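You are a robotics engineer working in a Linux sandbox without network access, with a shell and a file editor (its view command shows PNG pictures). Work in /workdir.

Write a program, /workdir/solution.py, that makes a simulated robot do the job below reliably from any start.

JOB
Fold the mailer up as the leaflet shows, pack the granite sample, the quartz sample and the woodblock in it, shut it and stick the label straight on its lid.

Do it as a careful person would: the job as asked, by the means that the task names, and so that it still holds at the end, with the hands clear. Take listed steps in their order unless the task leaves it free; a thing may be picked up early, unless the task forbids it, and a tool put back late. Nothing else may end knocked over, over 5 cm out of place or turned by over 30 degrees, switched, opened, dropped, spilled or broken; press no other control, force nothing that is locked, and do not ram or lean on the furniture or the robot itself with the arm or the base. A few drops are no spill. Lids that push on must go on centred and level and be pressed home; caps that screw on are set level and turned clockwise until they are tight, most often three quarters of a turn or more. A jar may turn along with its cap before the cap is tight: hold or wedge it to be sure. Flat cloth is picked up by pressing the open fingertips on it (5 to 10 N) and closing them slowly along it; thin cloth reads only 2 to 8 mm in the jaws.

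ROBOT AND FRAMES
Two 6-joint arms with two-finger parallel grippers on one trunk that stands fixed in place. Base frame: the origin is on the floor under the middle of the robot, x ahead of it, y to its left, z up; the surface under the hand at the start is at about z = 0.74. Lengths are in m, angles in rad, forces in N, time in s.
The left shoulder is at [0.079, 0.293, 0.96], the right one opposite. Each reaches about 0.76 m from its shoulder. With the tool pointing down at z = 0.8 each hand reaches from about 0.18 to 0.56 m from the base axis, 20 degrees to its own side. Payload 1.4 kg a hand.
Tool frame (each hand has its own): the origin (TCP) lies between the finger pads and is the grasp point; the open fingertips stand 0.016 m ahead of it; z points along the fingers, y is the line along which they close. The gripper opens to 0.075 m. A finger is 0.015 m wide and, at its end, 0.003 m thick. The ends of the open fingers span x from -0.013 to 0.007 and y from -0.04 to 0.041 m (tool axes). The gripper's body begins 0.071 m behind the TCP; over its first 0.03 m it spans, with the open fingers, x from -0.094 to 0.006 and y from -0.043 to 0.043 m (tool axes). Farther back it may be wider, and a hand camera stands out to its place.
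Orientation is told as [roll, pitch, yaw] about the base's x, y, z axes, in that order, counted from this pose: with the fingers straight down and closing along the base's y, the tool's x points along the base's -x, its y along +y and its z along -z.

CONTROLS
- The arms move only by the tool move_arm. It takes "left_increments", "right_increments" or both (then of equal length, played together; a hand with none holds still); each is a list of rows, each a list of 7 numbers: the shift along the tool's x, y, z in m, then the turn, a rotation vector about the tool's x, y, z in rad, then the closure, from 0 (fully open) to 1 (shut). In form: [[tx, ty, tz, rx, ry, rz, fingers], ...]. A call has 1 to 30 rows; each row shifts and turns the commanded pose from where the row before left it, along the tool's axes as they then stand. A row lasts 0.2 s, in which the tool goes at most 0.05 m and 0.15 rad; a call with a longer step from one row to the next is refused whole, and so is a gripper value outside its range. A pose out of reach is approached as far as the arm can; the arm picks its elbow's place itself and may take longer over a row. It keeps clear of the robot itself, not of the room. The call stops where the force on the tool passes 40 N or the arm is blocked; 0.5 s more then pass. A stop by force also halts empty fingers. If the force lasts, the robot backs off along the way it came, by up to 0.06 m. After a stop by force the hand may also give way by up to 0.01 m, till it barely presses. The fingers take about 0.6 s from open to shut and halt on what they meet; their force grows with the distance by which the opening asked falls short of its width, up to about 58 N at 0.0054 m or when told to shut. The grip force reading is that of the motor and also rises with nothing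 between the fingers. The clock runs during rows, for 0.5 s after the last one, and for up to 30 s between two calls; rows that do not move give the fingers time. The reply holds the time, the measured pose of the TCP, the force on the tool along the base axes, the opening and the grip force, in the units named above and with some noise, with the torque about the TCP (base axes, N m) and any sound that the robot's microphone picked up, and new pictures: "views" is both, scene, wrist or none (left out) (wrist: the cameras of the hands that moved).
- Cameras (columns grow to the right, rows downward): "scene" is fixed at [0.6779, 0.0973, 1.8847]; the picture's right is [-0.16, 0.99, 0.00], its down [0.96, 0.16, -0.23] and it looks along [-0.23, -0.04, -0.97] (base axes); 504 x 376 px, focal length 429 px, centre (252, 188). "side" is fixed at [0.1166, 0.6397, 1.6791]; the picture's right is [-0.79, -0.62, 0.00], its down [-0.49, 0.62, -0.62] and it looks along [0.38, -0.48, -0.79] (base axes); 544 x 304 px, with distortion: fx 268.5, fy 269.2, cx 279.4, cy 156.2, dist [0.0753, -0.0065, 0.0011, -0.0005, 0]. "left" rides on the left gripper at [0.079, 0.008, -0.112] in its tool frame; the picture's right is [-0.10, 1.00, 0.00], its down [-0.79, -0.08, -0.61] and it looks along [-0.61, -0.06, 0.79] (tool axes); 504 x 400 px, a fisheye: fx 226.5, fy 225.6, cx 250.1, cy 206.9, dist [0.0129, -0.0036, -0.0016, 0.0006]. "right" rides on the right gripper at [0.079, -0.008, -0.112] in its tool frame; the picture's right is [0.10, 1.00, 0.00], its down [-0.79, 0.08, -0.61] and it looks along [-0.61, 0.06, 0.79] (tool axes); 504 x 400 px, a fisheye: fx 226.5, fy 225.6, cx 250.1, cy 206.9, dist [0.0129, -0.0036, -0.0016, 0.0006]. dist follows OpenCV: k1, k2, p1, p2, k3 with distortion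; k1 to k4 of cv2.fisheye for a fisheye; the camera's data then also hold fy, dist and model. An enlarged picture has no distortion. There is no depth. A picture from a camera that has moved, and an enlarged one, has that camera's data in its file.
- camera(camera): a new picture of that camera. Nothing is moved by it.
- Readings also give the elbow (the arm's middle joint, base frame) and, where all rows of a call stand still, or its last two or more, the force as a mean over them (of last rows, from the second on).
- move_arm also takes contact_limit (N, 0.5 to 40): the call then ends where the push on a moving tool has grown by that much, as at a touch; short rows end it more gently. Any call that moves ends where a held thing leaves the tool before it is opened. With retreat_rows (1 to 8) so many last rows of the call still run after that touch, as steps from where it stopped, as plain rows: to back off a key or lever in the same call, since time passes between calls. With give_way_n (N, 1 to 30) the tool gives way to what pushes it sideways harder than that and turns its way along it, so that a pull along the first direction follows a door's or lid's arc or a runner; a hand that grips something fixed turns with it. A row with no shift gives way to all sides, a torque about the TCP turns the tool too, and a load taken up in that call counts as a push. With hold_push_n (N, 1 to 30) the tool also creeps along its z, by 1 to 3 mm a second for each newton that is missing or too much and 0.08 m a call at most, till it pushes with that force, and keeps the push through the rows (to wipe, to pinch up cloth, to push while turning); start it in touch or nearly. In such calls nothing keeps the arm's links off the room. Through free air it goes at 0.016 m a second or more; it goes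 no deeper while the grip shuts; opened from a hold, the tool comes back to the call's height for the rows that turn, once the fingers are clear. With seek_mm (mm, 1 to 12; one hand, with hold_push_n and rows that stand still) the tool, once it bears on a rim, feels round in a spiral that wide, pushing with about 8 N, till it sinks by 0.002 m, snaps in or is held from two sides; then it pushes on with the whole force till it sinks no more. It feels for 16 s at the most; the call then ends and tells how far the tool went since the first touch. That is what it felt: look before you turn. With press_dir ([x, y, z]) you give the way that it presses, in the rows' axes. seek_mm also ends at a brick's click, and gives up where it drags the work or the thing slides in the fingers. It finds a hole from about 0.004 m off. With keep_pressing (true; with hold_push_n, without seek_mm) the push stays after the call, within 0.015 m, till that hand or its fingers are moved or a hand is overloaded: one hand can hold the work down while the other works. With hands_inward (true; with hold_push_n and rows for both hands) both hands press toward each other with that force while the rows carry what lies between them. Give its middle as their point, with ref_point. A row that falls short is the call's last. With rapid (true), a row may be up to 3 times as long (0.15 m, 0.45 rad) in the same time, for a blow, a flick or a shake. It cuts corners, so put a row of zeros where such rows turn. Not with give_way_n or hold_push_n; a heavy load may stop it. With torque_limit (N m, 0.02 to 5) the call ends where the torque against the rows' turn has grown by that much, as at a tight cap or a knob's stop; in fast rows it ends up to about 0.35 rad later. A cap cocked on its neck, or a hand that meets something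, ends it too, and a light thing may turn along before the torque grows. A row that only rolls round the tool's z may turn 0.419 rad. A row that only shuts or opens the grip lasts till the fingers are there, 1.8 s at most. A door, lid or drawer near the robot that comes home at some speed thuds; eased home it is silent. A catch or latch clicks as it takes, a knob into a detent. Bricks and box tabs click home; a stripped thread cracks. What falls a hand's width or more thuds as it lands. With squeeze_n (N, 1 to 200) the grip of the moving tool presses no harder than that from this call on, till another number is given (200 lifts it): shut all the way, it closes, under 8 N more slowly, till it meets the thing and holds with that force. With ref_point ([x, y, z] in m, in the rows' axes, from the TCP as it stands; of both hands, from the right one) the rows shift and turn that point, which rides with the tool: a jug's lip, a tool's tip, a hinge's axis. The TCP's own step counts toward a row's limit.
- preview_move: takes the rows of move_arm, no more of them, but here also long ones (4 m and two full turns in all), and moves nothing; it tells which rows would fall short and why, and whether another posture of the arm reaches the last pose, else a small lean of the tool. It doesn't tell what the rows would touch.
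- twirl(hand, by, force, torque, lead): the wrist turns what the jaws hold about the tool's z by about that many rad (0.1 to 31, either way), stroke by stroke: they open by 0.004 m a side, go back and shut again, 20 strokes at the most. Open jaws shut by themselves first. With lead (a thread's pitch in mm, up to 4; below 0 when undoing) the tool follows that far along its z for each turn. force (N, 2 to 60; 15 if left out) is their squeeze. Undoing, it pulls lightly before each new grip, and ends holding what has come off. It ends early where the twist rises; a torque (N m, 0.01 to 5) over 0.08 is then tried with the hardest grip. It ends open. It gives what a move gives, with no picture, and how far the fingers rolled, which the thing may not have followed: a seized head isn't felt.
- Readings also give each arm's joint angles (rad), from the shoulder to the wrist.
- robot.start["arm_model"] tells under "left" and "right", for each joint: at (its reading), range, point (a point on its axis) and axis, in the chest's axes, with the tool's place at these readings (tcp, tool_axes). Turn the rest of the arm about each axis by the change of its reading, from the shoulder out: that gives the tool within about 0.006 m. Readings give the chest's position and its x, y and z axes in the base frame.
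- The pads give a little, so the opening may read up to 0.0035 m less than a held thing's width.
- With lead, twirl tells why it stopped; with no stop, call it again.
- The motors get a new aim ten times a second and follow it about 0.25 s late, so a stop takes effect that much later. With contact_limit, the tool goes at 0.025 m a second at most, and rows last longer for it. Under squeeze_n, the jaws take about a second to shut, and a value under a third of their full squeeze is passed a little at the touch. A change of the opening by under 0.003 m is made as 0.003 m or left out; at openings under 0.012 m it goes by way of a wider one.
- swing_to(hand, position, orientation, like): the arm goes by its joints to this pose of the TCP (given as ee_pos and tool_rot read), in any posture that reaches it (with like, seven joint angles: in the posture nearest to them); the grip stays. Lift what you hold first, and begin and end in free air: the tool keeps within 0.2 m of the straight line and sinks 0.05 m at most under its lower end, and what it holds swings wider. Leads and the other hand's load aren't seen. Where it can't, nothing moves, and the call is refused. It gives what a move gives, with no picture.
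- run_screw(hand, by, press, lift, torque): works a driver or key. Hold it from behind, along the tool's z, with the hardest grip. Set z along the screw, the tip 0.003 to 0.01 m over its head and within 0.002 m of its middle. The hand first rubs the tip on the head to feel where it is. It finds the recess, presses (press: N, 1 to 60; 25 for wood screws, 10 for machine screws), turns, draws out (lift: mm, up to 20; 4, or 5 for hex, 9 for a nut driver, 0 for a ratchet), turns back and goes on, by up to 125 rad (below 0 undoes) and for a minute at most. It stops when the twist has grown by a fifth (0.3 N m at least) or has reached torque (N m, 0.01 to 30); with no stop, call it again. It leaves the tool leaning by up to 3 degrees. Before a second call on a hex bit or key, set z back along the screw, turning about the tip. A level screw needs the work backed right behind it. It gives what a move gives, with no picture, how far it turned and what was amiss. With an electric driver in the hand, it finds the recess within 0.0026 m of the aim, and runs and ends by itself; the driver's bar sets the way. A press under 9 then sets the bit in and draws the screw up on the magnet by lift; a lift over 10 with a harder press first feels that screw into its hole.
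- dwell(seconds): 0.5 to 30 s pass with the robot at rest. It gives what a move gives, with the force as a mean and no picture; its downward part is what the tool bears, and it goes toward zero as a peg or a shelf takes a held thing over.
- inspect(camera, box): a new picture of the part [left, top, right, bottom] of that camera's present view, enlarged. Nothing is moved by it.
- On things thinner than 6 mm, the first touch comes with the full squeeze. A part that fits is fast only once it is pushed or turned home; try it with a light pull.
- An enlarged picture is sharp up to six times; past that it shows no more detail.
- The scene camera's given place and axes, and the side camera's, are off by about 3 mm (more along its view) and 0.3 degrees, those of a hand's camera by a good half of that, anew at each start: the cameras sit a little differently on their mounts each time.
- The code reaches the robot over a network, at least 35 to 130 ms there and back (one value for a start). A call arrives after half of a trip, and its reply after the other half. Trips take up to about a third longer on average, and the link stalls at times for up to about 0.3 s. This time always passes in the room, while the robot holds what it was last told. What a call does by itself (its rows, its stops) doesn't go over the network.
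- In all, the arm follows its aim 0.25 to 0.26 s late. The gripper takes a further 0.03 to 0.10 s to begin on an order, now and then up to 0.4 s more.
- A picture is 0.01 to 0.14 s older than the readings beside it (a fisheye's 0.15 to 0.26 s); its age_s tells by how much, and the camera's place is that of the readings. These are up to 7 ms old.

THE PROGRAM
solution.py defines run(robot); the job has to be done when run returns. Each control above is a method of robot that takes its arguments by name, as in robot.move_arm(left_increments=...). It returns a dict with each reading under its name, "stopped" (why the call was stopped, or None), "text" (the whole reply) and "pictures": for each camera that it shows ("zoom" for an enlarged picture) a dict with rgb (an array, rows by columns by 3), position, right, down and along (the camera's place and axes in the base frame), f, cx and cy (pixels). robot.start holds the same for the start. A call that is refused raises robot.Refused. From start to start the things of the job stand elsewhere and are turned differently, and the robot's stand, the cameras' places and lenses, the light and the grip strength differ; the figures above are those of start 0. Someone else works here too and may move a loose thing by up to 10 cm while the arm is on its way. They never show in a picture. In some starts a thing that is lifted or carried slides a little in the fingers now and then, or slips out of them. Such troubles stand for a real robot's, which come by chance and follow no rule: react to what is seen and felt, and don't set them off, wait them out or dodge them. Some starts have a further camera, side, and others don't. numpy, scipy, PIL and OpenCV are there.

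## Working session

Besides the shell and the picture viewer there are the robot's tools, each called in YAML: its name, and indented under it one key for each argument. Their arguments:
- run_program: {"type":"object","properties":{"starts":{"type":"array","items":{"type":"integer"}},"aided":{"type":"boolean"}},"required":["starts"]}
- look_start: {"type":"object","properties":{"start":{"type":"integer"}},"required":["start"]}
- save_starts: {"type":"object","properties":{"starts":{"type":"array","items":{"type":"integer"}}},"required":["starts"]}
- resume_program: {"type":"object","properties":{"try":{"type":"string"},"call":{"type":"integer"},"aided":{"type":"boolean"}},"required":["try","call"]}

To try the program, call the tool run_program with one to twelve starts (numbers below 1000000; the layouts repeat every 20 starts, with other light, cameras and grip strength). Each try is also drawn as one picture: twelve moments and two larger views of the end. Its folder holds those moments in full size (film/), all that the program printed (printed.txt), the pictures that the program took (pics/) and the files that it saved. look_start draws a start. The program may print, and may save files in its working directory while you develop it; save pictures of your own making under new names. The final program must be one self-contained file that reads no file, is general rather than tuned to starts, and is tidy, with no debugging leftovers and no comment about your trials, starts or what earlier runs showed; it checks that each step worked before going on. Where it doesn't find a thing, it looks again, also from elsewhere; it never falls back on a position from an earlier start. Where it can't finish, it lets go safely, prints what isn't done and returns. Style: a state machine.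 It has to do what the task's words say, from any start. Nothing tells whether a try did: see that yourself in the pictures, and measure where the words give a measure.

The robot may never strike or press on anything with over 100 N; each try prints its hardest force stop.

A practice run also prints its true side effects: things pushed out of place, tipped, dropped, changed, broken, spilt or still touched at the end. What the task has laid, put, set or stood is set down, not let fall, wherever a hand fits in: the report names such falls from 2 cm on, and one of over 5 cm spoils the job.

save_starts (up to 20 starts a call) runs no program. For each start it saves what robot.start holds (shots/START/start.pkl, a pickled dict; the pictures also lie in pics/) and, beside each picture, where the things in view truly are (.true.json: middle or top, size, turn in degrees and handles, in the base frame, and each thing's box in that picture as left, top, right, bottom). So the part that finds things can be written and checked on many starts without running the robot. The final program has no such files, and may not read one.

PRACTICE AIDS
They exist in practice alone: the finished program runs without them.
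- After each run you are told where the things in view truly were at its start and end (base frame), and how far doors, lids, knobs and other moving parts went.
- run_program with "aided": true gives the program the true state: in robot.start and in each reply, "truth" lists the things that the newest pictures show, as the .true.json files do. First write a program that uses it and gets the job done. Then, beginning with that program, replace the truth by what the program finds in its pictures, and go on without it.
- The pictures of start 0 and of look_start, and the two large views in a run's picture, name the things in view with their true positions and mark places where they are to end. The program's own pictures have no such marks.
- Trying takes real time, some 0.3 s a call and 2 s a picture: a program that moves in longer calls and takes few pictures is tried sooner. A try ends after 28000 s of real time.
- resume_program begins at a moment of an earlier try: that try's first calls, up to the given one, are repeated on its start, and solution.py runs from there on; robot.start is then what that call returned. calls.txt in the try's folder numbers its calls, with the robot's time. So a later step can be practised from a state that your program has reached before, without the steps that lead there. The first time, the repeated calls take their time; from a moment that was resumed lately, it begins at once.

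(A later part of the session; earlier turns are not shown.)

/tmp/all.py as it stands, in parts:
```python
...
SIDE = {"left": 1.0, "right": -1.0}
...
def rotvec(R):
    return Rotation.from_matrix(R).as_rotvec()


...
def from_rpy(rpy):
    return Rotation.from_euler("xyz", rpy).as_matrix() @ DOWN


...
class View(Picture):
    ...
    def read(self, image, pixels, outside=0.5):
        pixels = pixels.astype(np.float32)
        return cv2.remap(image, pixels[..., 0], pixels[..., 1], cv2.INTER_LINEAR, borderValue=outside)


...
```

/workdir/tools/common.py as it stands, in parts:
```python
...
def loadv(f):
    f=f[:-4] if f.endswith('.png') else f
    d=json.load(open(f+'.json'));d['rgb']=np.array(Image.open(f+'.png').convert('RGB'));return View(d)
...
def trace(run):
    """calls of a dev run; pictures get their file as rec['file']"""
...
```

```bash
cd /workdir; cat src/d_track.py dev.py; for f in tools/build.py tools/common.py tools/see.py tools/dry.py tools/body.py; do echo "#### $f"; cat $f; done
```

```text
WARMTH_GAP = 0.73


class View(Picture):
    """A picture with its pixels sorted into card (tone near 1) and table (tone near 0)."""

    def __init__(self, data):
        super().__init__(data)
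        smooth = cv2.GaussianBlur(self.rgb.astype(np.float32), (0, 0), 0.9)
        warmth = np.log((smooth[..., 0] + 4) / (smooth[..., 2] + 4))
        levels = np.arange(-0.7, 1.0, 0.01)
        counts = np.histogram(warmth[smooth.max(-1) > 35], np.r_[levels, 1.0])[0].astype(np.float32)
        counts = np.sqrt(cv2.GaussianBlur(counts[None], (0, 0), 4)[0] + 1)
        table = levels[15 + np.argmax(counts[15:75] * counts[88:148])]
        self.red = smooth[..., 0]
        self.tone = ((warmth - table) / WARMTH_GAP).astype(np.float32)
        self.tone[smooth.max(-1) < 14] = 0.5

    def read(self, image, pixels, outside=0.5):
        pixels = pixels.astype(np.float32)
        return cv2.remap(image, pixels[..., 0], pixels[..., 1], cv2.INTER_LINEAR, borderValue=outside)


def outline_points(view, mailer):
    """The points of the mailer's outline in this view: panel, place, pixel, and the picture's outward direction."""
    frames = list(mailer.frames().values())
    R, p = np.array([f[0] for f in frames])[RIM_PANEL], np.array([f[1] for f in frames])[RIM_PANEL]
    middle = p + np.einsum("nij,nj->ni", R[:, :, :2], RIM_PLACE) * MM
    out = np.einsum("nij,nj->ni", R[:, :, :2], RIM_OUT)
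    sight = middle - view.position
    sight /= np.linalg.norm(sight, axis=1)[:, None]
    facing = np.einsum("ni,ni->n", R[:, :, 2], sight)
    points = middle - np.sign(facing)[:, None] * R[:, :, 2] * CARD / 2 * MM
    pixels = view.project(points)
    along = view.project(points + np.cross(R[:, :, 2], out) * MM) - pixels
    across = along[:, ::-1] * (1, -1) / np.maximum(np.linalg.norm(along, axis=1), 1e-9)[:, None]
    across *= np.sign(((view.project(points + out * MM) - pixels) * across).sum(1))[:, None]
    height, width = view.red.shape
    keep = (np.abs(facing) > 0.15) & (sight @ view.axes[2] > 0.3)
    keep &= ((pixels > 4) & (pixels < (width - 5, height - 5))).all(1)
    for beyond in (1.0, 3.2):
        keep[keep] = mailer.covers(view.position, middle[keep] + out[keep] * beyond * MM - view.position)[0] == 255
    return RIM_PANEL[keep], points[keep], pixels[keep], across[keep]


def find_edges(view, pixels, across, reach):
    """How far (px) outward from each pixel the card gives way to the table; nan where it does not."""
    steps = np.arange(-reach - 4, reach + 8.0)
    line = pixels[:, None] + across[:, None] * steps[:, None]
    red, tone = view.read(view.red, line, 0), view.read(view.tone, line)
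    n = len(steps) - 11
    drop = (red[:, 2:n + 4] - red[:, 4:n + 6]) / (red[:, 1:n + 3] + 10)
    before, here, after = drop[:, :-2], drop[:, 1:-1], drop[:, 2:]
    table = np.min([tone[:, 4 + k:4 + k + n] for k in range(1, 7)], 0) < 0.25
    good = (here >= before) & (here > after) & (here > 0.07) & (tone[:, 2:2 + n] > 0.72) & table
    place = steps[4:4 + n] + 0.5 * (before - after) / np.minimum(before - 2 * here + after, -1e-6)
    best = np.argmax(np.where(good, here / (1 + np.abs(place) / reach) ** 2, 0), 1)
    rows = np.arange(len(pixels))
    return np.where(good[rows, best], place[rows, best], np.nan)


def fit_mailer(view, guess, doubt, loose=None, reaches=(24, 16, 10, 6, 4, 3, 3)):
    """Lays the mailer's outline on the picture's.

    doubt: the covariance of the guess's shift and turn; loose: how unsure some creases are (degrees).
    Returns the mailer, what the picture tells of its pose (6 x 6) and how many points of the outline agree."""
    loose = loose or {}
    prior = np.diag(np.r_[np.zeros(6), 1 / np.radians(list(loose.values())) ** 2])
    prior[:6, :6] = np.linalg.inv(doubt)
    x, mailer, told, agreeing = np.zeros(len(prior)), guess, np.zeros_like(prior), 0
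    for reach in reaches:
        panel, points, pixels, across = outline_points(view, mailer)
        miss = find_edges(view, pixels, across, reach) if len(pixels) else np.zeros(0)
        seen = np.isfinite(miss)
        if seen.sum() < 12:
            return guess, np.zeros((6, 6)), 0
        panel, points, pixels, across, miss = panel[seen], points[seen], pixels[seen], across[seen], miss[seen]
        slope = np.stack([((view.project(points + e * 1e-5) - pixels) * across).sum(1) / 1e-5 for e in np.eye(3)], 1)
        J = [*slope.T, *np.cross(points - mailer.p, slope).T]
        frames = mailer.frames()
        for name in loose:
            (R, p), (_, crease, out, _) = frames[name], PANELS[name]
            carried = np.array([name in lineage(n) for n in NAMES])[panel]
            J.append(carried * (np.cross(points - p - R[:, :2] @ crease * MM, slope) @ R @ (out[1], -out[0], 0)))
        J, step = np.array(J).T, np.zeros(len(x))
        for scale in np.geomspace(reach, max(reach / 6, 0.7), 5):
            weight = 1 / (1 + ((miss - J @ step) / scale) ** 2) ** 2
            told = J.T @ (J * weight[:, None]) / (2 * scale) ** 2
            step = np.linalg.solve(told + prior, J.T @ (weight * miss) / (2 * scale) ** 2 - prior @ x)
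        x += step
        turn = from_rotvec(x[3:6])
        mailer = Mailer(guess.p + x[:3], turn @ guess.R,
                        {**guess.angles, **{n: guess.angles[n] + math.degrees(a) for n, a in zip(loose, x[6:])}})
        agreeing = int((np.abs(miss - J @ step) < 1.2).sum())
    if loose:
        told = told[:6, :6] - told[:6, 6:] @ np.linalg.solve((told + prior)[6:, 6:], told[6:, :6])
    return mailer, told, agreeing


def table_map(view, image, low, high, cell, z=TABLE):
    """The picture laid out on a level plane: rows run along x, columns along y."""
    x, y = np.meshgrid(np.arange(low[0], high[0], cell), np.arange(low[1], high[1], cell), indexing="ij")
    return view.read(image, view.project(np.stack([x, y, np.full_like(x, z)], -1)))


def search_blank(view):
    """The flat blank anywhere on the table, or None."""
    cell, low, half = 0.005, np.array([-0.1, -0.6]), 0.32
    tone = table_map(view, view.tone, low, (1.0, 0.85), cell)
    evidence = (tone > 0.7).astype(np.float32) - (tone < 0.3)
    offsets = np.stack(np.meshgrid(*[np.arange(-half, half + 1e-6, cell)] * 2, indexing="ij"), -1) / MM
    best = (-np.inf,)
    for yaw in np.radians(np.arange(0, 360, 4)):
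        inside = (panel_at(offsets @ rot(EZ, yaw)[:2, :2]) != 255).astype(np.float32)
        score = cv2.matchTemplate(evidence, 2 * inside - cv2.dilate(inside, np.ones((9, 9))), cv2.TM_CCORR)
        _, top, _, (j, i) = cv2.minMaxLoc(score)
        best = max(best, (top / inside.sum(), *(low + half + np.array([i, j]) * cell), yaw))
    mailer, _, agreeing = fit_mailer(view, Mailer.lying(*best[1:]), lying_doubt(0.01, 0.06), reaches=(6, 4, 3, 3))
    return Mailer.lying(*mailer.p[:2], mailer.yaw) if best[0] > 0.6 and agreeing > 120 else None


def lying_doubt(shift, turn):
    return np.diag([shift, shift, 1e-5, 1e-5, 1e-5, turn]) ** 2


import base64, pickle, time, traceback
np.set_printoptions(precision=1, suppress=True, linewidth=200)
LOG = open("log.txt", "w"); TRACE = open("trace.pkl", "wb")
def log(*a): print(*a, file=LOG, flush=True)
SHORT = {"front": "front wall", "back": "back wall", "lid": "lid", "tuck": "tuck flap"}
for _s in SIDE:
    SHORT.update({_s + " front ear": _s + " front ear", _s + " back ear": _s + " back ear", _s + " outer": _s + " outer wall",
                  _s + " top": _s + " wall top", _s + " inner": _s + " inner wall", _s + " wing": _s + " lid wing"})
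def abbr(n): return "".join(w[0] for w in n.split()) if " " in n else n[:4]


class Tap:
    """Counts calls and keeps the truth."""
    def __init__(s, robot, n=0):
        s.r, s.n, s.start, s.Refused, s.truth, s.t = robot, n, robot.start, robot.Refused, {}, robot.start.get("t", 0)
        s.keep(robot.start); s.job = None
    def keep(s, r):
        if r.get("truth"): s.truth = {e["name"]: e for e in r["truth"]}
        s.t = r.get("t", s.t)
    def __getattr__(s, name):
        def call(**k):
            s.n += 1
            r = getattr(s.r, name)(**k); s.keep(r)
            rec = {q: v for q, v in r.items() if q not in ("pictures",)}
            rec.update(n=s.n, call=name, opts={q: v for q, v in k.items() if "incr" not in q}, cams=list(r.get("pictures") or []))
            j = s.job
            if j and j.mailer: rec.update(mailer=(j.mailer.p, j.mailer.R, dict(j.mailer.angles)), hand=j.hand, scene_error=j.rig.scene_error,
                arms={h: dict(offsets=a.offsets, mount=a.mount, shift=a.shift, camera=a.camera, q=a.true_angles - a.offsets, aim=a.aim) for h, a in j.arms.items()})
            pickle.dump(rec, TRACE); TRACE.flush()
            if name not in ("camera", "inspect"):
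                for l in r["text"].split("\n"):
                    if not l.startswith(("t:", "left_", "right_", "chest")) and "joints allow" not in l and l.strip(): log("   TEXT #%d" % s.n, l[:200])
            return r
        return call


class Dev(Job):
    def __init__(s, robot):
        s.tap = Tap(robot); super().__init__(s.tap); s.tap.job = s
    def true_angles(s):
        return {n: s.tap.truth["mailer " + t]["now"] for n, t in SHORT.items() if "mailer " + t in s.tap.truth}
    def true_pose(s):
        m = s.tap.truth.get("mailer")
        if not m or s.mailer is None: return ""
        return "pose err %s %.1f tilt %s" % ((s.mailer.at(0, 0, 1.5) - m["centre"]) @ s.mailer.R * 1000, math.degrees(wrap(s.mailer.yaw - math.radians(m["yaw"]))), m.get("tilt"))
    def hands(s, only_helper=False):
        out = ""
        for h in (s.hand, OTHER[s.hand]):
            a = s.arms[h]
            if (h == s.hand and not only_helper) or np.any(a.aim["push"]):
                out += " %s %s d%s F%s w%.1f" % (h[0], np.round(s.aim_of(h)).astype(int), np.round(s.place_of(h) - s.aim_of(h)).astype(int), np.round(a.push @ s.mailer.R * (-SIDE[s.hand], 1, 1)).astype(int), a.width * 1000)
        return out
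    def note(s, tag, cams=None):
        if "dry" in s.tap.start: return
        if tag in ("hold", "slid"): return log(tag + s.hands(True))
        angles, pose, first = {}, "", s.tap.n + 1
        for c in cams or (s.hand,):
            if c in SIDE: s.rig.look(c)
            elif c in s.cams:
                pic = Picture(s.cams[c]); p = s.mailer.at(0, 20, 40); u, v = pic.project(p); k = 0.2 * pic.f[0] / np.linalg.norm(p - pic.position); H, W = pic.rgb.shape[:2]
                s.tap.inspect(camera=c, box=[int(max(0, u - k * W / H)), int(max(0, v - k)), int(min(W, u + k * W / H)), int(min(H, v + k))])
            angles.update(s.true_angles()); pose = s.true_pose() or pose
        log("%s #%d t%.0f" % (tag, first, s.tap.t) + s.hands(), "|", " ".join("%s=%.0f" % (abbr(n), a) for n, a in angles.items() if abs(a) > 1 or abs(s.mailer.angles[n]) > 1), "|", pose)
    def observe(s, hand=None, expect=None, *a, **k):
        if "dry" in s.tap.start:
            s.mailer = s.mailer.folded(expect or {}); return 200
        n = super().observe(hand, expect, *a, **k); t = s.true_angles()
        log("  look #%d %s n=%d" % (s.tap.n, hand, n), " ".join("%s %.0f/%s" % (abbr(m), s.mailer.angles[m], "%.0f" % t[m] if m in t else "?") for m in NAMES[1:] if m in (expect or {}) or abs(t.get(m, s.mailer.angles[m]) - s.mailer.angles[m]) > 3), s.true_pose())
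        if CHEAT: s.mailer = s.mailer.folded(t)
        return n
    def save(s, state):
        keep = {k: v for k, v in s.__dict__.items() if k not in ("tap", "rig", "arms", "cams", "mailer", "goal")}
        arms = {h: {k: v for k, v in a.__dict__.items()} for h, a in s.arms.items()}
        for a in arms.values(): a["reading"] = {k: v for k, v in a["reading"].items() if k not in ("pictures", "text", "truth")}
        cams = {c: {k: v for k, v in d.items() if k != "rgb"} | {"shape": np.shape(d["rgb"])} for c, d in s.cams.items()}
        m = s.mailer and (s.mailer.p, s.mailer.R, s.mailer.angles)
        pickle.dump(dict(state=state, n=s.tap.n, t=s.tap.t, keep=keep, arms=arms, cams=cams, mailer=m, scene_error=s.rig.scene_error), open("state_%03d_%s.pkl" % (s.tap.n, state), "wb"))
    def restore(s, d):
        s.__dict__.update(d["keep"]); s.tap.n = d["n"]; s.mailer = Mailer(*d["mailer"]); s.rig.scene_error = d["scene_error"]
        for h, a in d["arms"].items(): s.arms[h].__dict__.update(a)
        s.cams = {c: {**v, "rgb": np.zeros(v["shape"], np.uint8) + 50} for c, v in d["cams"].items()}
        s.rig.scene = View(s.cams["scene"]); return d["state"]


LAYOUTS = {(0.40, 0.05): (0.25, 0.04), (0.35, 0.12): (0.19, 0.08), (0.41, 0.06): (0.25, 0.06), (0.45, -0.04): (0.30, -0.03), (0.45, 0.02): (0.24, 0.01),
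           (0.46, 0.19): (0.30, 0.10), (0.36, 0.13): (0.22, 0.10), (0.34, 0.09): (0.24, 0.02), (0.43, 0.05): (0.25, 0.0)}
def run(robot):
    job = Dev(robot); state = "survey"
    if "scene" in robot.start.get("pictures", {}) and robot.start.get("t", 0) == 0:
        job.cams = {c: d for c, d in robot.start["pictures"].items() if c in ("scene", "side")}
        c = np.array(job.tap.truth["mailer"]["centre"][:2]) if "mailer" in job.tap.truth else np.zeros(2)
        job.edge, cy = LAYOUTS[min(LAYOUTS, key=lambda k: np.linalg.norm(c - k))]
        job.goal = Mailer.lying(0.395, cy, -math.pi / 2)
    else:
        saved = [pickle.loads(base64.b64decode(b)) for b in SAVED]
        key = lambda r: np.r_[r["left_ee_pos"], r["right_ee_pos"]]
        state = job.restore(min(saved, key=lambda d: np.linalg.norm(key(d["arms"]["left"]["reading"]) - key(robot.start)) if "left_ee_pos" in robot.start else 0))
    try:
        while state and state != STOP:
            log("== %s #%d t%.0f" % (state, job.tap.n, job.tap.t)); state = getattr(job, state)()
            job.tap.dwell(seconds=0.5); job.save(state)
    except Exception as e:
        log(traceback.format_exc() if not isinstance(e, Trouble) else "TROUBLE %s" % e); print("FAILED in", state, e); job.note("failed", ("left", "right", "side"))
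#### tools/build.py
"""build.py [stop=STATE] [cheat=0] [state pkl files...] -> solution.py (dev build)"""
import sys,glob,base64,os
opt=dict(a.split('=',1) for a in sys.argv[1:] if '=' in a)
src=''.join(open(f).read() for f in sorted(glob.glob('/workdir/src/[a-y]_*.py')))
saved=[base64.b64encode(open(a,'rb').read()).decode() for a in sys.argv[1:] if '=' not in a]
src+='\n\nSTOP=%r\nCHEAT=%s\nSAVED=%r\n'%(opt.get('stop','-'),opt.get('cheat','1'),saved)+open('/workdir/dev.py').read()
if os.path.exists('/workdir/over.py'): src+='\n'+open('/workdir/over.py').read()
open('/workdir/solution.py','w').write(src)
#### tools/common.py
import sys,json,pickle,glob,os
_src=''.join(open(_f).read() for _f in sorted(glob.glob('/workdir/src/[a-y]_*.py')));open('/tmp/all.py','w').write(_src);exec(compile(_src,'/tmp/all.py','exec'))
def to_rpy(R): return Rotation.from_matrix(R @ DOWN).as_euler('xyz')
from PIL import Image,ImageDraw
np.set_printoptions(precision=4,suppress=True,linewidth=200)
def load(f):
    f=f[:-4] if f.endswith('.png') else f
    d=json.load(open(f+'.json'));d['rgb']=np.array(Image.open(f+'.png').convert('RGB'));return Picture(d)
def plane(pic,o,a,b,ra,rb,res,grid=0.01):
    A,B=np.meshgrid(np.arange(ra[0],ra[1],res),np.arange(rb[1],rb[0],-res))
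    im=Image.fromarray(pic.sample(o+A[...,None]*a+B[...,None]*b))
    if grid:
        d=ImageDraw.Draw(im,'RGBA')
        for k in range(int(np.ceil(ra[0]/grid)),int(ra[1]/grid)+1):
            x=(k*grid-ra[0])/res;d.line([x,0,x,im.height],fill=(0,255,255,160 if k%5==0 else 50))
            if k%2==0:d.text((x+1,0),str(round(k*grid*1000)),fill=(255,255,0))
        for k in range(int(np.ceil(rb[0]/grid)),int(rb[1]/grid)+1):
            y=(rb[1]-k*grid)/res;d.line([0,y,im.width,y],fill=(0,255,255,160 if k%5==0 else 50))
            if k%2==0:d.text((0,y),str(round(k*grid*1000)),fill=(255,255,0))
    return im
HALF=np.array([(0,-111),(8,-114),(11,-122),(100.5,-122),(100.5,-120.5),(130,-118.5),(155,-104),(155,-61.5),(167,-60.5),(167,-56.5),(234.5,-53.5),(234.5,53.5),(167,56.5),(167,60.5),(155,61.5),(155,104),(130,118.5),(100.5,120.5),(100,126.5),(110,131),(120,139),(130,150),(138,161),(146.5,174),(146.5,211.5),(92.5,230),(92.5,237),(87.5,237),(87.5,272),(86,280),(81,287.5),(74,292.5),(65,294)])*1e-3
OUT=np.r_[HALF,HALF[::-1]*[-1,1]]
def truth(i):
    th={}
    for f in glob.glob(f'/workdir/shots/{i}/pics/*.true.json'):
        for e in json.load(open(f))['things']: th[e['name']]=e
    return th
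def loadv(f):
    f=f[:-4] if f.endswith('.png') else f
    d=json.load(open(f+'.json'));d['rgb']=np.array(Image.open(f+'.png').convert('RGB'));return View(d)
def overlay(v,m,scale=2,guess=None,allrim=False):
    im=Image.fromarray(v.rgb).resize((v.rgb.shape[1]*scale,v.rgb.shape[0]*scale),Image.BICUBIC);d=ImageDraw.Draw(im)
    def dots(px,col):
        for x,y in (px+0.5)*scale-0.5: d.rectangle([x-.5,y-.5,x+.5,y+.5],fill=col)
    if guess: dots(outline_points(v,guess)[2],(255,255,0))
    if allrim:
        fr=list(m.frames().values());dots(v.project(np.array([fr[n][1]+fr[n][0][:,:2]@uv*MM for n,uv in zip(RIM_PANEL,RIM_PLACE)])),(0,255,255))
    _,P,px,ac=outline_points(v,m)
    if len(px):
        e=find_edges(v,px,ac,3);ok=np.abs(e)<1.2;dots(px[ok],(0,255,0));dots(px[~ok],(255,0,0))
    return im
def trace(run):
    """calls of a dev run; pictures get their file as rec['file']"""
    d=glob.glob('/workdir/runs/%s*'%run)[0] if not run.startswith('/') else run;out=[]
    with open(d+'/trace.pkl','rb') as f:
        while True:
            try: out.append(pickle.load(f))
            except EOFError: break
    fs=[f for f in sorted(glob.glob(d+'/pics/*.png'),key=lambda f:int(os.path.basename(f).split('_')[0]))]
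    pics=[r for r in out if r['cams']]
    for r,f in zip(pics[::-1],fs[::-1]):
        assert f.endswith(r['cams'][0]+'.png'),(f,r['cams']);r['file']=f
    return {r['n']:r for r in out}
def placed(rec):
    """the view of a traced picture, where the program took it to be"""
    v=loadv(rec['file']);c=rec['cams'][0]
    if c in SIDE:
        a=Arm.__new__(Arm);a.hand=c;a.home=solve_arm(c,np.array([0.38,0.3*SIDE[c],0.85]),DOWN);a.__dict__.update({k:x for k,x in rec['arms'][c].items() if k!='q'});a.place_view(v,rec['arms'][c]['q'])
    elif rec['opts'].get('camera')=='scene':
        v.position=v.position+rec['scene_error'][:3];v.axes=v.axes@from_rotvec(rec['scene_error'][3:]).T
    return v
#### tools/see.py
"""see.py cols scale RUN:n,n,.. [RUN:n..] -> view/a.png (pictures by call number)"""
exec(open('/workdir/tools/common.py').read())
cols,scale=int(sys.argv[1]),float(sys.argv[2]);ims=[]
for a in sys.argv[3:]:
    run,ns=a.split(':');tr=trace(run)
    for n in ns.split(','):
        over=n.endswith('o');r=tr[int(n.rstrip('o'))]
        im=overlay(placed(r),Mailer(*r['mailer']),1,allrim=True) if over else Image.open(r['file']).convert('RGB')
        if r['cams'][0] in SIDE: im=im.rotate(180)
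        im=im.resize((int(im.width*scale),int(im.height*scale)),Image.BICUBIC);ImageDraw.Draw(im).text((3,3),'%s #%s %s'%(run,n,r['opts'].get('camera')),fill=(255,255,0));ims.append(im)
W,H=max(i.width for i in ims),max(i.height for i in ims)
M=Image.new('RGB',(W*min(cols,len(ims)),H*-(-len(ims)//cols)))
for k,im in enumerate(ims): M.paste(im,(k%cols*W,k//cols*H))
M.save('/workdir/view/a.png')
#### tools/dry.py
"""dry.py STATE cx cy [yaw=-90] [angles as name:deg ...] [stop=STATE] : runs states without physics, reports tight spots"""
import sys,os,pickle,functools,warnings,inspect as _i
warnings.simplefilter('ignore')
os.makedirs('/tmp/dry',exist_ok=True);os.chdir('/tmp/dry')
exec(compile(open('/workdir/solution.py').read(),'solution.py','exec'));exec(open('/workdir/tools/body.py').read())
@functools.lru_cache(None)
def cloud(w): return hand_cloud(w*0.001)
def gaps(st):
    C={};B={};out={}
    for h,(p,R,w) in st.items():
        C[h]=cloud(int(round(w*200))*5)@R.T+p;q=solve_arm(h,p,R);out['m'+h[0]]=margin(h,p,R)*1000/17.45
        B[h]=arm_balls(h,q) if q is not None else np.array([[0,0,5.,0]]*9)
        out['cam'+h[0]]=(C[h][-12:,2].min()-0.74)*1000
        allp=np.r_[np.c_[C[h],np.zeros(len(C[h]))],B[h][8:]]
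        d=np.maximum(np.abs(allp[:,:3]-[0.0,0,0.865])-[0.13,0.39,0.025],0);out['body'+h[0]]=(np.linalg.norm(d,axis=1)-allp[:,3]).min()*1000
    d=cKDTree(C['left']).query(C['right'],distance_upper_bound=0.06)[0].min()
    for a,b in (('left','right'),('right','left')):
        d=min(d,(cKDTree(C[a]).query(B[b][:,:3])[0]-B[b][:,3]).min())
    d=min(d,(np.linalg.norm(B['left'][:,None,:3]-B['right'][None,:,:3],axis=2)-B['left'][:,None,3]-B['right'][None,:,3]).min())
    out['hh']=d*1000
    return out
_g=np.stack(np.meshgrid(np.arange(-240,240,3.),np.arange(-122,295,3.)),-1).reshape(-1,2);_n=panel_at(_g)
GRID={n:np.r_[_g[_n==i],RIM_PLACE[RIM_PANEL==i]] for i,n in enumerate(NAMES)}
def hand_depth(pts,p,R,w):
    """rough signed distance (mm) of points to the hand"""
    x,y,z=((pts-p)@R).T;h=TIP-z;ay=np.abs(y)
    x0,t=np.interp(h,FINGER[:,0],FINGER[:,1]),np.interp(h,FINGER[:,0],FINGER[:,2])
    fin=np.max([-h,h-0.08,(x0-x)*0.72,x-0.007,w/2-ay,ay-w/2-t],0)
    body=np.max([0.071-h+0.009,h-0.105,-0.096-x,x-0.007,ay-0.043],0)
    cyl=np.max([0.1-h,h-0.21,np.hypot(x+0.044,y)-0.031],0)
    cam=np.max([np.abs(x-0.088)-0.016,ay-0.019,np.abs(h-0.138)-0.016],0)
    rod=np.max([np.abs(x-0.035)-0.05,ay-0.006,np.abs(h-0.138)-0.006],0)
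    return np.min([fin,body,cyl,cam,rod],0)*1000
def touching(m,h,p,R,w,lim=3):
    out={}
    q=solve_arm(h,p,R);B=arm_balls(h,q)[8:] if q is not None else np.zeros((0,4))
    for n,(Rn,pn) in m.frames().items():
        pts=pn+GRID[n]@Rn[:,:2].T*MM;d=hand_depth(pts,p,R,w).min()-1.5
        if len(B) and pts[:,2].max()>0.85: d=min(d,(np.linalg.norm(pts[:,None]-B[:,:3],axis=2)-B[:,3]).min()*1000)
        if d<lim and (pts[:,2].max()>0.75 or d<-3): out[h[0]+':'+abbr(n)]=d
    return out
class Fake:
    class Refused(Exception): pass
    def __init__(s):
        s.start=pickle.load(open('/workdir/shots/2/start.pkl','rb'));s.start['dry']=1
    def dwell(s,**k): return dict(s.start,text='')
    camera=inspect=dwell
def dry_move(s,ways,rest=0,**opt):
    aims={h:s.arms[h].steps(w) for h,w in ways.items()};n=max(map(len,aims.values()))+rest
    plans={h:s.arms[h].commands(a+a[-1:]*(n-len(a))) for h,a in aims.items()};worst={}
    def keep(d,i):
        for k,v in d.items():
            if v<worst.get(k,(999,))[0]: worst[k]=(v,i)
    for i in range(n):
        for h in ways:
            a=s.arms[h];a.commanded,a.drag,a.aim=plans[h][i]
        if i%STRIDE and i<n-1: continue
        keep({k:v for k,v in gaps({h:(*a.commanded,a.aim['gap']) for h,a in s.arms.items()}).items() if k[:3]!='cam'},i)
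        keep({k+('' if k[:3]=='cam' else "'"):v for k,v in gaps({h:(*a.tcp(a.aim),a.aim['gap']) for h,a in s.arms.items()}).items()},i)
        for h in ways:
            if JOB.mailer: keep(touching(JOB.mailer,h,*s.arms[h].tcp(s.arms[h].aim),s.arms[h].aim['gap']),i)
    for h,a in s.arms.items():
        p,R=a.tcp(a.aim);q=solve_arm(h,p,R)
        a.reading={**a.reading,h+'_joint angles':np.insert(q,2,0),h+'_width':a.aim['gap'],h+'_ee_pos':p,h+'_wrist_force':-a.aim['push'],h+'_tool_rot':Rotation.from_matrix(R@DOWN).as_euler('xyz')}
    JOB.tap.t+=0.2*n+0.7
    lim={'m':6,'c':22,'b':15,'h':15}
    bad=' '.join('%s=%.0f@%d'%(k,v,i) for k,(v,i) in worst.items() if ':' in k or v<lim[k[0]])
    fr=[f for f in _i.stack() if f.filename=='solution.py' and f.function not in ('go','work','move','run')]
    if bad: print('  ','<'.join('%s:%d'%(f.function,f.lineno) for f in fr[:2]),JOB.hand[0],'n=%d'%n,bad)
    return True
Rig.move=dry_move;STRIDE=2
def setup(cx,cy,yaw=-90,angles={}):
    global JOB
    JOB=Dev(Fake());JOB.mailer=None;JOB.edge=cx-0.145;JOB.park(*SIDE);JOB.mailer=Mailer.lying(cx,cy,math.radians(yaw),angles);JOB.goal=Mailer.lying(cx,cy,-math.pi/2);return JOB
if __name__=='__main__':
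    a=sys.argv[1:];opt=dict(x.split('=') for x in a if '=' in x);full={abbr(n):n for n in NAMES}
    for pos in [x for x in a if ',' in x]:
        job=setup(*map(float,pos.split(',')),angles={full[x.split(':')[0]]:float(x.split(':')[1]) for x in a if ':' in x});state=a[0];print('--',pos)
        while state and state!=opt.get('stop'):
            t=job.tap.t;name=state;state=getattr(job,state)();print(name,'%.0f s'%(job.tap.t-t))
#### tools/body.py
from scipy.spatial import cKDTree

TIP = 0.016
FINGER = np.array([[0, -5, 2.5], [20, -23, 7], [30, -33, 9], [52, -54, 19], [68, -94, 26], [80, -94, 27]]) * 1e-3


def hand_cloud(opening, pitch=0.008):
    """Points on the hand's skin in the tool's frame."""
    pts = []
    for h in np.r_[0, 0.004, np.arange(0.008, 0.081, pitch)]:
        x0, t = np.interp(h, FINGER[:, 0], FINGER[:, 1]), np.interp(h, FINGER[:, 0], FINGER[:, 2])
        for x in np.linspace(x0, 0.007, int((0.007 - x0) / pitch) + 2):
            pts += [(x, s * (opening / 2 + y), h) for s in (-1, 1) for y in (0, t / 2, t)]
    pts += [(x, y, h) for x in np.linspace(-0.096, 0.007, 11) for y in np.linspace(-0.043, 0.043, 9) for h in (0.08, 0.105)]
    pts += [(-0.044 + 0.029 * math.cos(a), 0.029 * math.sin(a), h)
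            for a in np.linspace(0, 6.28, 16) for h in np.arange(0.11, 0.17, 0.011)]
    pts += [(-0.093, y, 0.126) for y in (-0.016, 0, 0.016)]
    pts += [(x, 0, 0.138) for x in np.arange(-0.01, 0.08, 0.01)]
    pts += [(0.088 + a, y, 0.138 + b) for a, b in ((0.016, 0), (0, 0.016), (-0.016, 0), (0, -0.016)) for y in (-0.019, 0, 0.019)]
    pts = np.array(pts)
    pts[:, 2] = TIP - pts[:, 2]
    return pts


def arm_balls(hand, q):
    """Centres and radii of balls that cover the arm from its shoulder to its wrist."""
    P, A, _, _ = chain(hand, q)
    balls = []
    for a, b, r in ((P[1], P[2], 0.045), (P[2], P[3], 0.045), (P[3], P[4], 0.045)):
        balls += [(*(a + (b - a) * k), r) for k in np.linspace(0, 1, int(np.linalg.norm(b - a) / 0.03) + 2)]
    balls += [(*(P[4] + A[4] * SIDE[hand] * k), 0.037) for k in (0.03, 0.06)]
    return np.array(balls)
```

```bash
cd /workdir; for s in 2 18 1; do echo == $s; cut -c1-400 runs/017_start$s/log.txt | tail -20; done; tail -8 runs/017_start2/calls.txt | cut -c1-300; ls runs/017_start2 runs/017_start2/pics | head -80
```

```text
== 2
== survey #0 t0
== calibrate #3 t5
== place #76 t86
slid r [127 -67   2] d[0 7 3] F[ 0 -3 -5] w0.0 l [-136   28    2] d[-4 -9  0] F[ 1  2 -4] w0.0
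  look #80 right n=418  pose err [-0.5 -1.  -0.8] -0.2 tilt 0
slid r [134 -31   2] d[0 9 2] F[-1 -2 -5] w0.0 l [-143    8    2] d[-2 -7  0] F[ 0  2 -6] w0.0
  look #84 right n=420  pose err [ 0.5 -0.4 -0.8] 0.4 tilt 0
== front_wall #85 t104
  look #92 right n=259  pose err [-2.  -1.5  0. ] 0.9 tilt 0
hold l [-40  22   2] d[-1 -3  3] F[  1   0 -26] w0.0
   TEXT #94 stops so far: 1, the hardest at 40 N
   TEXT #94 stopped in row 16 (left hand): the force on the tool passed its limit at 40 N (the readings are from after the stop); the commanded pose is now the measured one
TROUBLE a move was stopped on its way
   TEXT #96 stops so far: 1, the hardest at 40 N
   TEXT #98 stops so far: 1, the hardest at 40 N
   TEXT #100 stops so far: 1, the hardest at 40 N
   TEXT #102 stops so far: 1, the hardest at 40 N
   TEXT #104 stops so far: 1, the hardest at 40 N
   TEXT #106 stops so far: 1, the hardest at 40 N
failed #95 t127 r [  46 -121    1] d[0 1 0] F[0 0 0] w50.0 l [-40  22   2] d[-1 -3  4] F[0 0 0] w0.0 |  | pose err [-2.3 -4.5  1. ] -1.1 tilt 0
== 18
== survey #0 t0
== calibrate #3 t5
== place #76 t86
slid r [229 -83   2] d[-8  8  6] F[ 1 -1 -6] w0.0 l [-49 -56   2] d[-5  7  3] F[ 3 -1 -4] w0.0
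  look #85 right n=347  pose err [-2.6  2.7  0.5] -0.1 tilt 0
slid r [154 -21   1] d[-6  7  4] F[ 2 -3 -5] w0.0 l [-126  -11    1] d[-2  4  3] F[ 1 -2 -4] w0.0
  look #91 right n=326  pose err [-2.4  1.8  0.1] 0.7 tilt 0
== front_wall #92 t112
  look #99 right n=163  pose err [-2.5  0.3  1. ] 0.6 tilt 0
hold l [-40  22   2] d[ 0 -5  4] F[  1   1 -27] w0.0
   TEXT #101 stops so far: 1, the hardest at 40 N
   TEXT #101 stopped in row 16 (left hand): the force on the tool passed its limit at 40 N (the readings are from after the stop); the commanded pose is now the measured one
TROUBLE a move was stopped on its way
   TEXT #103 stops so far: 1, the hardest at 40 N
   TEXT #105 stops so far: 1, the hardest at 40 N
   TEXT #107 stops so far: 1, the hardest at 40 N
   TEXT #109 stops so far: 1, the hardest at 40 N
   TEXT #111 stops so far: 1, the hardest at 40 N
   TEXT #113 stops so far: 1, the hardest at 40 N
failed #102 t134 r [  50 -120    0] d[-1  2  0] F[0 0 0] w50.2 l [-40  22   2] d[ 4 -4  5] F[ 0  0 -2] w0.0 |  | pose err [-4.5 -3.7  2. ] -2.4 tilt 0
== 1
== survey #0 t0
== calibrate #3 t5
== place #71 t83
slid r [184  -4   2] d[-4  3  2] F[ 1  0 -4] w0.0 l [-85  73   2] d[-10 -18   1] F[ 2  3 -7] w0.0
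  look #75 right n=401  pose err [ 0.7 -1.1 -0.4] 0.5 tilt 0
slid r [145  -5   3] d[-4  6  2] F[ 2 -2 -6] w0.0 l [-134   17    3] d[ -6 -20   1] F[ 3  4 -7] w0.0
  look #79 right n=410  pose err [ 1.1 -1.6  0.2] 0.5 tilt 0
== front_wall #80 t101
  look #87 right n=249  pose err [-1.1 -1.8  2.1] 0.6 tilt 0
hold l [-40  22   2] d[-2 -4  4] F[  1   2 -27] w0.0
   TEXT #90 stops so far: 1, the hardest at 40 N
   TEXT #90 stopped in row 3 (left hand): the force on the tool passed its limit at 40 N (the readings are from after the stop); the commanded pose is now the measured one
TROUBLE a move was stopped on its way
   TEXT #92 stops so far: 1, the hardest at 40 N
   TEXT #94 stops so far: 1, the hardest at 40 N
   TEXT #96 stops so far: 1, the hardest at 40 N
   TEXT #98 stops so far: 1, the hardest at 40 N
   TEXT #100 stops so far: 1, the hardest at 40 N
   TEXT #102 stops so far: 1, the hardest at 40 N
failed #91 t125 r [  49 -110    7] d[-1  0  0] F[0 0 0] w50.0 l [-40  22   2] d[-4  0  3] F[0 0 0] w0.0 |  | pose err [-2.4 -8.7  2.1] -2.4 tilt 0
100 122.8 s dwell
101 122.9 s camera
102 124.1 s dwell
103 124.2 s camera
104 125.4 s dwell
105 125.5 s camera
106 126.7 s dwell
107 126.8 s inspect
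runs/017_start2:
calls.txt
film
film.png
log.txt
pics
printed.txt
solution.py
state_003_calibrate.pkl
state_076_place.pkl
state_085_front_wall.pkl
trace.pkl

runs/017_start2/pics:
000_left.json
000_left.png
000_right.json
000_right.png
000_scene.json
000_scene.png
000_side.json
000_side.png
002_scene.json
002_scene.png
004_zoom.json
004_zoom.png
007_left.json
007_left.png
009_left.json
009_left.png
012_left.json
012_left.png
014_left.json
014_left.png
016_left.json
016_left.png
020_left.json
020_left.png
022_left.json
022_left.png
024_left.json
024_left.png
028_left.json
028_left.png
030_left.json
030_left.png
032_left.json
032_left.png
036_left.json
036_left.png
038_left.json
038_left.png
040_left.json
040_left.png
045_right.json
045_right.png
048_right.json
048_right.png
050_right.json
050_right.png
052_right.json
052_right.png
056_right.json
056_right.png
058_right.json
058_right.png
060_right.json
060_right.png
064_right.json
064_right.png
066_right.json
066_right.png
068_right.json
068_right.png
072_right.json
072_right.png
074_right.json
074_right.png
076_right.json
076_right.png
```

```bash
cd /workdir; cat > /tmp/a.py <<'E'
exec(open('/workdir/tools/common.py').read())
for run,ns in (('017_start2',(86,87,93,94,96)),('017_start1',(88,89,90))):
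    tr=trace(run)
    for n in ns:
        r=tr[n];print(run,n,r['call'],r['opts']);print(r['text'])
E
python /tmp/a.py
```

```text
017_start2 86 move_arm {}
t: 108.2
left_ee_pos: [0.4227, 0.1061, 0.8122]
left_tool_rot: [0.0, -0.642, -1.62]
left_wrist_force: [-0.1, 0.7, 0.2]
left_mean force: [-0.53, 0.28, 0.05]
left_ft_torque: [0.0, 0.05, -0.02]
left_width: 0.0
left_finger_force: 38.8
left_joint angles: [0.34, 0.567, 0.0, 1.826, 0.539, 0.96, -1.213]
left_elbow: [0.2132, 0.246, 1.183]
right_ee_pos: [0.2935, 0.0003, 0.8175]
right_tool_rot: [-0.096, -0.128, 1.89]
right_wrist_force: [0.0, -0.1, -0.4]
right_mean force: [-0.23, -0.68, -0.06]
right_ft_torque: [0.01, -0.01, 0.0]
right_width: 0.05
right_finger_force: 0.0
right_joint angles: [0.983, 0.525, 0.0, 1.819, 0.646, 1.531, -0.899]
right_elbow: [0.1441, -0.173, 1.1879]
left joints allow a turn about the tool's z of: [0.698, -3.491]
right joints allow a turn about the tool's z of: [3.142, -1.047]
chest position: [0.0, 0.0001, 0.96]
chest axes: [[1.0, 0.0, 0.0], [0.0, 1.0, 0.0], [0.0, 0.0, 1.0]]
017_start2 87 camera {'camera': 'right'}
taken
017_start2 93 move_arm {}
t: 115.1
left_ee_pos: [0.4138, 0.1128, 0.7525]
left_tool_rot: [-0.032, -0.625, -1.589]
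left_wrist_force: [0.0, 0.7, 26.4]
left_ft_torque: [-0.17, 0.0, -0.02]
left_width: 0.0
left_finger_force: 39.4
left_joint angles: [0.335, 0.693, 0.0, 1.899, 0.363, 0.97, -1.206]
left_elbow: [0.238, 0.2378, 1.163]
right_ee_pos: [0.2935, 0.0005, 0.8176]
right_tool_rot: [-0.096, -0.128, 1.892]
right_wrist_force: [0.6, -0.3, -0.5]
right_ft_torque: [-0.03, 0.01, 0.02]
right_width: 0.05
right_finger_force: 0.1
right_joint angles: [0.983, 0.525, 0.0, 1.819, 0.646, 1.531, -0.899]
right_elbow: [0.1441, -0.173, 1.1879]
left joints allow a turn about the tool's z of: [0.698, -3.491]
chest position: [-0.0003, 0.0001, 0.96]
chest axes: [[1.0, 0.0, 0.0004], [0.0, 1.0, 0.0001], [-0.0004, -0.0001, 1.0]]
017_start2 94 move_arm {}
t: 118.9
left_ee_pos: [0.4199, 0.1071, 0.7602]
left_tool_rot: [-0.009, -0.662, -1.602]
left_wrist_force: [0.1, 0.2, 0.7]
left_ft_torque: [-0.06, 0.0, 0.01]
left_width: 0.0
left_finger_force: 0.0
left_joint angles: [0.333, 0.682, 0.0, 1.892, 0.351, 0.941, -1.201]
left_elbow: [0.2361, 0.2391, 1.1649]
right_ee_pos: [0.3071, 0.0019, 0.7607]
right_tool_rot: [-0.101, -0.119, 1.888]
right_wrist_force: [-0.9, 0.0, 0.7]
right_ft_torque: [-0.03, 0.04, 0.01]
right_width: 0.05
right_finger_force: 0.0
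right_joint angles: [0.96, 0.679, 0.0, 1.833, 0.478, 1.538, -0.92]
right_elbow: [0.1659, -0.1481, 1.166]
right joints allow a turn about the tool's z of: [3.142, -1.047]
chest position: [0.0, 0.0001, 0.96]
chest axes: [[1.0, 0.0, 0.0], [0.0, 1.0, 0.0], [0.0, 0.0, 1.0]]
stops so far: 1, the hardest at 40 N
stopped in row 16 (left hand): the force on the tool passed its limit at 40 N (the readings are from after the stop); the commanded pose is now the measured one
017_start2 96 dwell {'seconds': 0.6}
t: 120.2
left_ee_pos: [0.4204, 0.109, 0.7592]
left_tool_rot: [-0.005, -0.649, -1.602]
left_wrist_force: [-0.1, 0.1, 0.2]
left_mean force: [-0.14, 0.31, 0.44]
left_ft_torque: [-0.03, 0.0, -0.01]
left_width: 0.0
left_finger_force: 0.1
left_joint angles: [0.333, 0.682, 0.0, 1.892, 0.353, 0.955, -1.203]
left_elbow: [0.2361, 0.2391, 1.1649]
right_ee_pos: [0.3072, 0.0019, 0.7607]
right_tool_rot: [-0.103, -0.119, 1.889]
right_wrist_force: [-0.1, 0.0, 1.0]
right_mean force: [-0.19, -0.21, 0.34]
right_ft_torque: [0.01, 0.02, 0.0]
right_width: 0.05
right_finger_force: 0.5
right_joint angles: [0.96, 0.679, 0.0, 1.833, 0.478, 1.538, -0.92]
right_elbow: [0.1659, -0.1481, 1.166]
chest position: [0.0, 0.0001, 0.96]
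chest axes: [[1.0, 0.0, 0.0], [0.0, 1.0, 0.0], [0.0, 0.0, 1.0]]
stops so far: 1, the hardest at 40 N
017_start1 88 move_arm {}
t: 108.9
left_ee_pos: [0.396, 0.2428, 0.8483]
left_tool_rot: [0.049, -0.017, -0.309]
left_wrist_force: [0.6, -0.9, -1.3]
left_ft_torque: [0.03, -0.03, 0.01]
left_width: 0.0
left_finger_force: 41.7
left_joint angles: [0.204, 0.506, 0.0, 1.719, 0.894, 1.618, -0.105]
left_elbow: [0.205, 0.2699, 1.191]
right_ee_pos: [0.386, -0.0291, 0.853]
right_tool_rot: [0.058, -0.349, 0.239]
right_wrist_force: [-0.6, -0.5, 0.0]
right_ft_torque: [0.0, -0.02, 0.02]
right_width: 0.0
right_finger_force: 46.2
right_joint angles: [0.689, 0.506, 0.0, 1.7, 0.595, 1.667, 0.424]
right_elbow: [0.1741, -0.206, 1.191]
left joints allow a turn about the tool's z of: [1.92, -2.269]
right joints allow a turn about the tool's z of: [1.571, -2.618]
chest position: [0.0, -0.0001, 0.9599]
chest axes: [[1.0, 0.0, 0.0], [0.0, 1.0, 0.0], [0.0, 0.0, 1.0]]
017_start1 89 camera {'camera': 'right'}
taken
017_start1 90 dwell {'seconds': 0.6}
t: 110.2
left_ee_pos: [0.396, 0.2428, 0.8481]
left_tool_rot: [0.049, -0.017, -0.309]
left_wrist_force: [0.9, 0.5, -0.5]
left_mean force: [0.04, -0.16, -0.46]
left_ft_torque: [-0.01, -0.03, 0.0]
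left_width: 0.0
left_finger_force: 41.8
left_joint angles: [0.204, 0.506, 0.0, 1.719, 0.892, 1.618, -0.105]
left_elbow: [0.205, 0.2699, 1.191]
right_ee_pos: [0.3861, -0.0292, 0.8529]
right_tool_rot: [0.058, -0.349, 0.239]
right_wrist_force: [-0.1, -0.2, 0.0]
right_mean force: [0.06, 0.01, -0.12]
right_ft_torque: [0.01, 0.0, -0.03]
right_width: 0.0
right_finger_force: 45.9
right_joint angles: [0.688, 0.506, 0.0, 1.7, 0.595, 1.667, 0.422]
right_elbow: [0.1741, -0.206, 1.191]
chest position: [0.0, -0.0001, 0.9599]
chest axes: [[1.0, 0.0, 0.0], [0.0, 1.0, 0.0], [0.0, 0.0, 1.0]]
```

```bash
cd /workdir; cat > /tmp/a.py <<'E'
exec(open('/workdir/tools/common.py').read())
tr=trace('017_start2');last=None
for n,r in tr.items():
    if 'left_ee_pos' in r: last=r
    if r['cams'] and r['cams'][0] in SIDE and 'arms' in r:
        h=r['cams'][0];v=loadv(r['file']);p,R=np.array(last[h+'_ee_pos']),from_rpy(last[h+'_tool_rot'])
        print(n,h,R.T@(v.position-p)*1000,r['arms'][h]['camera'][0]*1000,np.degrees(rotvec((v.axes@R).T@r['arms'][h]['camera'][1])), last['call'])
E
python /tmp/a.py | head -50
```

```text
6 left [  77.7096    6.6961 -112.6459] [  77.6149    7.2121 -113.0666] [ 0.1295  0.0403 -0.0421] move_arm
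8 left [  77.2887    7.1965 -112.3408] [  77.6149    7.2121 -113.0666] [ 0.0689 -0.01   -0.0714] move_arm
10 left [  77.0644    8.1161 -112.9751] [  77.6149    7.2121 -113.0666] [ 0.0502  0.1027 -0.0055] move_arm
12 left [  77.1559    8.2049 -112.9138] [  77.6149    7.2121 -113.0666] [ 0.0493  0.0972 -0.0075] dwell
14 left [  77.1559    8.2049 -112.9138] [  77.6149    7.2121 -113.0666] [ 0.0502  0.0952 -0.007 ] dwell
17 left [  78.1419    8.6931 -112.4603] [  77.6149    7.2121 -113.0666] [ 0.0346  0.059  -0.012 ] move_arm
19 left [  78.1419    8.6931 -112.4603] [  77.6149    7.2121 -113.0666] [ 0.0296  0.0582 -0.0076] dwell
21 left [  78.1419    8.6931 -112.4603] [  77.6149    7.2121 -113.0666] [ 0.0256  0.0548 -0.004 ] dwell
24 left [  78.5907    9.5271 -112.5328] [  77.6149    7.2121 -113.0666] [-0.0071  0.1159 -0.0141] move_arm
26 left [  78.3662    9.4728 -112.5168] [  77.6149    7.2121 -113.0666] [ 0.0126  0.0761 -0.001 ] dwell
28 left [  78.4619    9.4506 -112.5354] [  77.6149    7.2121 -113.0666] [0.011  0.0761 0.0011] dwell
31 left [  77.7134    8.2352 -112.6506] [  77.6149    7.2121 -113.0666] [ 0.0848 -0.007  -0.0071] move_arm
33 left [  77.7134    8.2352 -112.6506] [  77.6149    7.2121 -113.0666] [ 0.0801 -0.0159 -0.0113] dwell
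35 left [  77.7862    8.1721 -112.6772] [  77.6149    7.2121 -113.0666] [ 0.0793 -0.0244 -0.0127] dwell
39 right [  78.5118   -9.1103 -112.1135] [  78.8365   -9.0241 -112.0462] [-0.0453  0.0118  0.0623] move_arm
41 right [  79.537    -8.7818 -111.6351] [  78.8365   -9.0241 -112.0462] [0.0221 0.0455 0.0215] move_arm
43 right [  79.537    -8.7818 -111.6351] [  78.8365   -9.0241 -112.0462] [0.0224 0.0429 0.0208] dwell
45 right [  79.537    -8.7818 -111.6351] [  78.8365   -9.0241 -112.0462] [0.0212 0.0366 0.019 ] dwell
48 right [  79.5985   -8.4671 -112.3039] [  78.8365   -9.0241 -112.0462] [ 0.1741  0.0553 -0.036 ] move_arm
50 right [  79.6855   -8.5067 -112.3334] [  78.8365   -9.0241 -112.0462] [ 0.176   0.0518 -0.0323] dwell
52 right [  79.6855   -8.5067 -112.3334] [  78.8365   -9.0241 -112.0462] [ 0.1745  0.0522 -0.0303] dwell
55 right [  80.2106   -8.0892 -112.1726] [  78.8365   -9.0241 -112.0462] [ 0.0941 -0.0074 -0.0213] move_arm
57 right [  80.2472   -8.0859 -112.3091] [  78.8365   -9.0241 -112.0462] [ 0.0983 -0.0076 -0.025 ] dwell
59 right [  80.2472   -8.0859 -112.3091] [  78.8365   -9.0241 -112.0462] [ 0.0983 -0.0076 -0.025 ] dwell
62 right [  80.1092   -7.4394 -111.7738] [  78.8365   -9.0241 -112.0462] [ 0.1933  0.0755 -0.0288] move_arm
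64 right [  80.243    -7.708  -111.7659] [  78.8365   -9.0241 -112.0462] [ 0.0787  0.0754 -0.0289] dwell
66 right [  80.169    -7.7251 -111.6466] [  78.8365   -9.0241 -112.0462] [ 0.0821  0.0751 -0.0268] dwell
69 right [  79.8447   -8.5495 -112.3741] [  78.8365   -9.0241 -112.0462] [ 0.0943 -0.0018  0.0182] move_arm
71 right [  79.7131   -8.5665 -112.3252] [  78.8365   -9.0241 -112.0462] [ 0.0944 -0.0076  0.0176] dwell
73 right [  79.6782   -8.5665 -112.4189] [  78.8365   -9.0241 -112.0462] [ 0.098  -0.0147  0.0209] dwell
80 right [  79.0463   -9.2668 -111.3333] [  78.8365   -9.0241 -112.0462] [0.1049 0.0441 0.0494] move_arm
84 right [  79.3747   -9.3926 -111.9369] [  78.8365   -9.0241 -112.0462] [0.016  0.0876 0.1425] move_arm
87 right [  79.8832   -7.7705 -112.1886] [  78.8365   -9.0241 -112.0462] [ 0.0817  0.1094 -0.0661] move_arm
89 right [  79.9901   -7.7309 -112.1049] [  78.8365   -9.0241 -112.0462] [ 0.0833  0.1098 -0.0682] dwell
91 right [  79.8898   -7.5747 -112.107 ] [  78.8365   -9.0241 -112.0462] [0.0993 0.1159 0.0402] dwell
95 left [  78.1292    9.198  -113.0814] [  77.6149    7.2121 -113.0666] [-0.0021  0.4067  0.0033] move_arm
97 left [  77.857     9.1878 -112.4576] [  77.6149    7.2121 -113.0666] [0.0852 0.1402 0.0085] dwell
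99 left [  78.3858    8.4071 -112.671 ] [  77.6149    7.2121 -113.0666] [ 0.1684  0.1057 -0.0927] dwell
101 right [  80.2536   -7.7565 -111.815 ] [  78.8365   -9.0241 -112.0462] [0.0734 0.0646 0.0133] dwell
103 right [  80.2536   -7.7565 -111.815 ] [  78.8365   -9.0241 -112.0462] [0.0767 0.0623 0.0121] dwell
105 right [  80.3479   -7.7266 -111.8294] [  78.8365   -9.0241 -112.0462] [0.0774 0.0604 0.0128] dwell
```

```bash
cd /workdir; grep -h -o "hardest at [0-9]* N" -r runs/*/log.txt runs/*/printed.txt 2>/dev/null | sort | uniq -c; cat runs/017_start2/printed.txt; ls exp; grep -n "hold" runs/016*/log.txt | cut -c1-200; grep -n "stopped in" runs/016*/log.txt | cut -c1-200
```

```text
     55 hardest at 40 N
     13 hardest at 46 N
FAILED in front_wall a move was stopped on its way
base.py
e1.py
e10.py
e11.py
e12.py
e13.py
e2.py
e3.py
e4.py
e5.py
e6.py
e7.py
e8.py
e9.py
flap.py
runs/016_start1/log.txt:9:   TEXT #43 stopped in row 3 (left hand): the force on the tool passed its limit at 40 N (the readings are from after the stop); the commanded pose is now the measured one
runs/016_start17/log.txt:9:   TEXT #43 stopped in row 3 (left hand): the force on the tool passed its limit at 40 N (the readings are from after the stop); the commanded pose is now the measured one
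runs/016_start18/log.txt:9:   TEXT #43 stopped in row 2 (left hand): the force on the tool passed its limit at 40 N (the readings are from after the stop); the commanded pose is now the measured one
runs/016_start2/log.txt:9:   TEXT #42 stopped in row 16 (left hand): the force on the tool passed its limit at 40 N (the readings are from after the stop); the commanded pose is now the measured one
```

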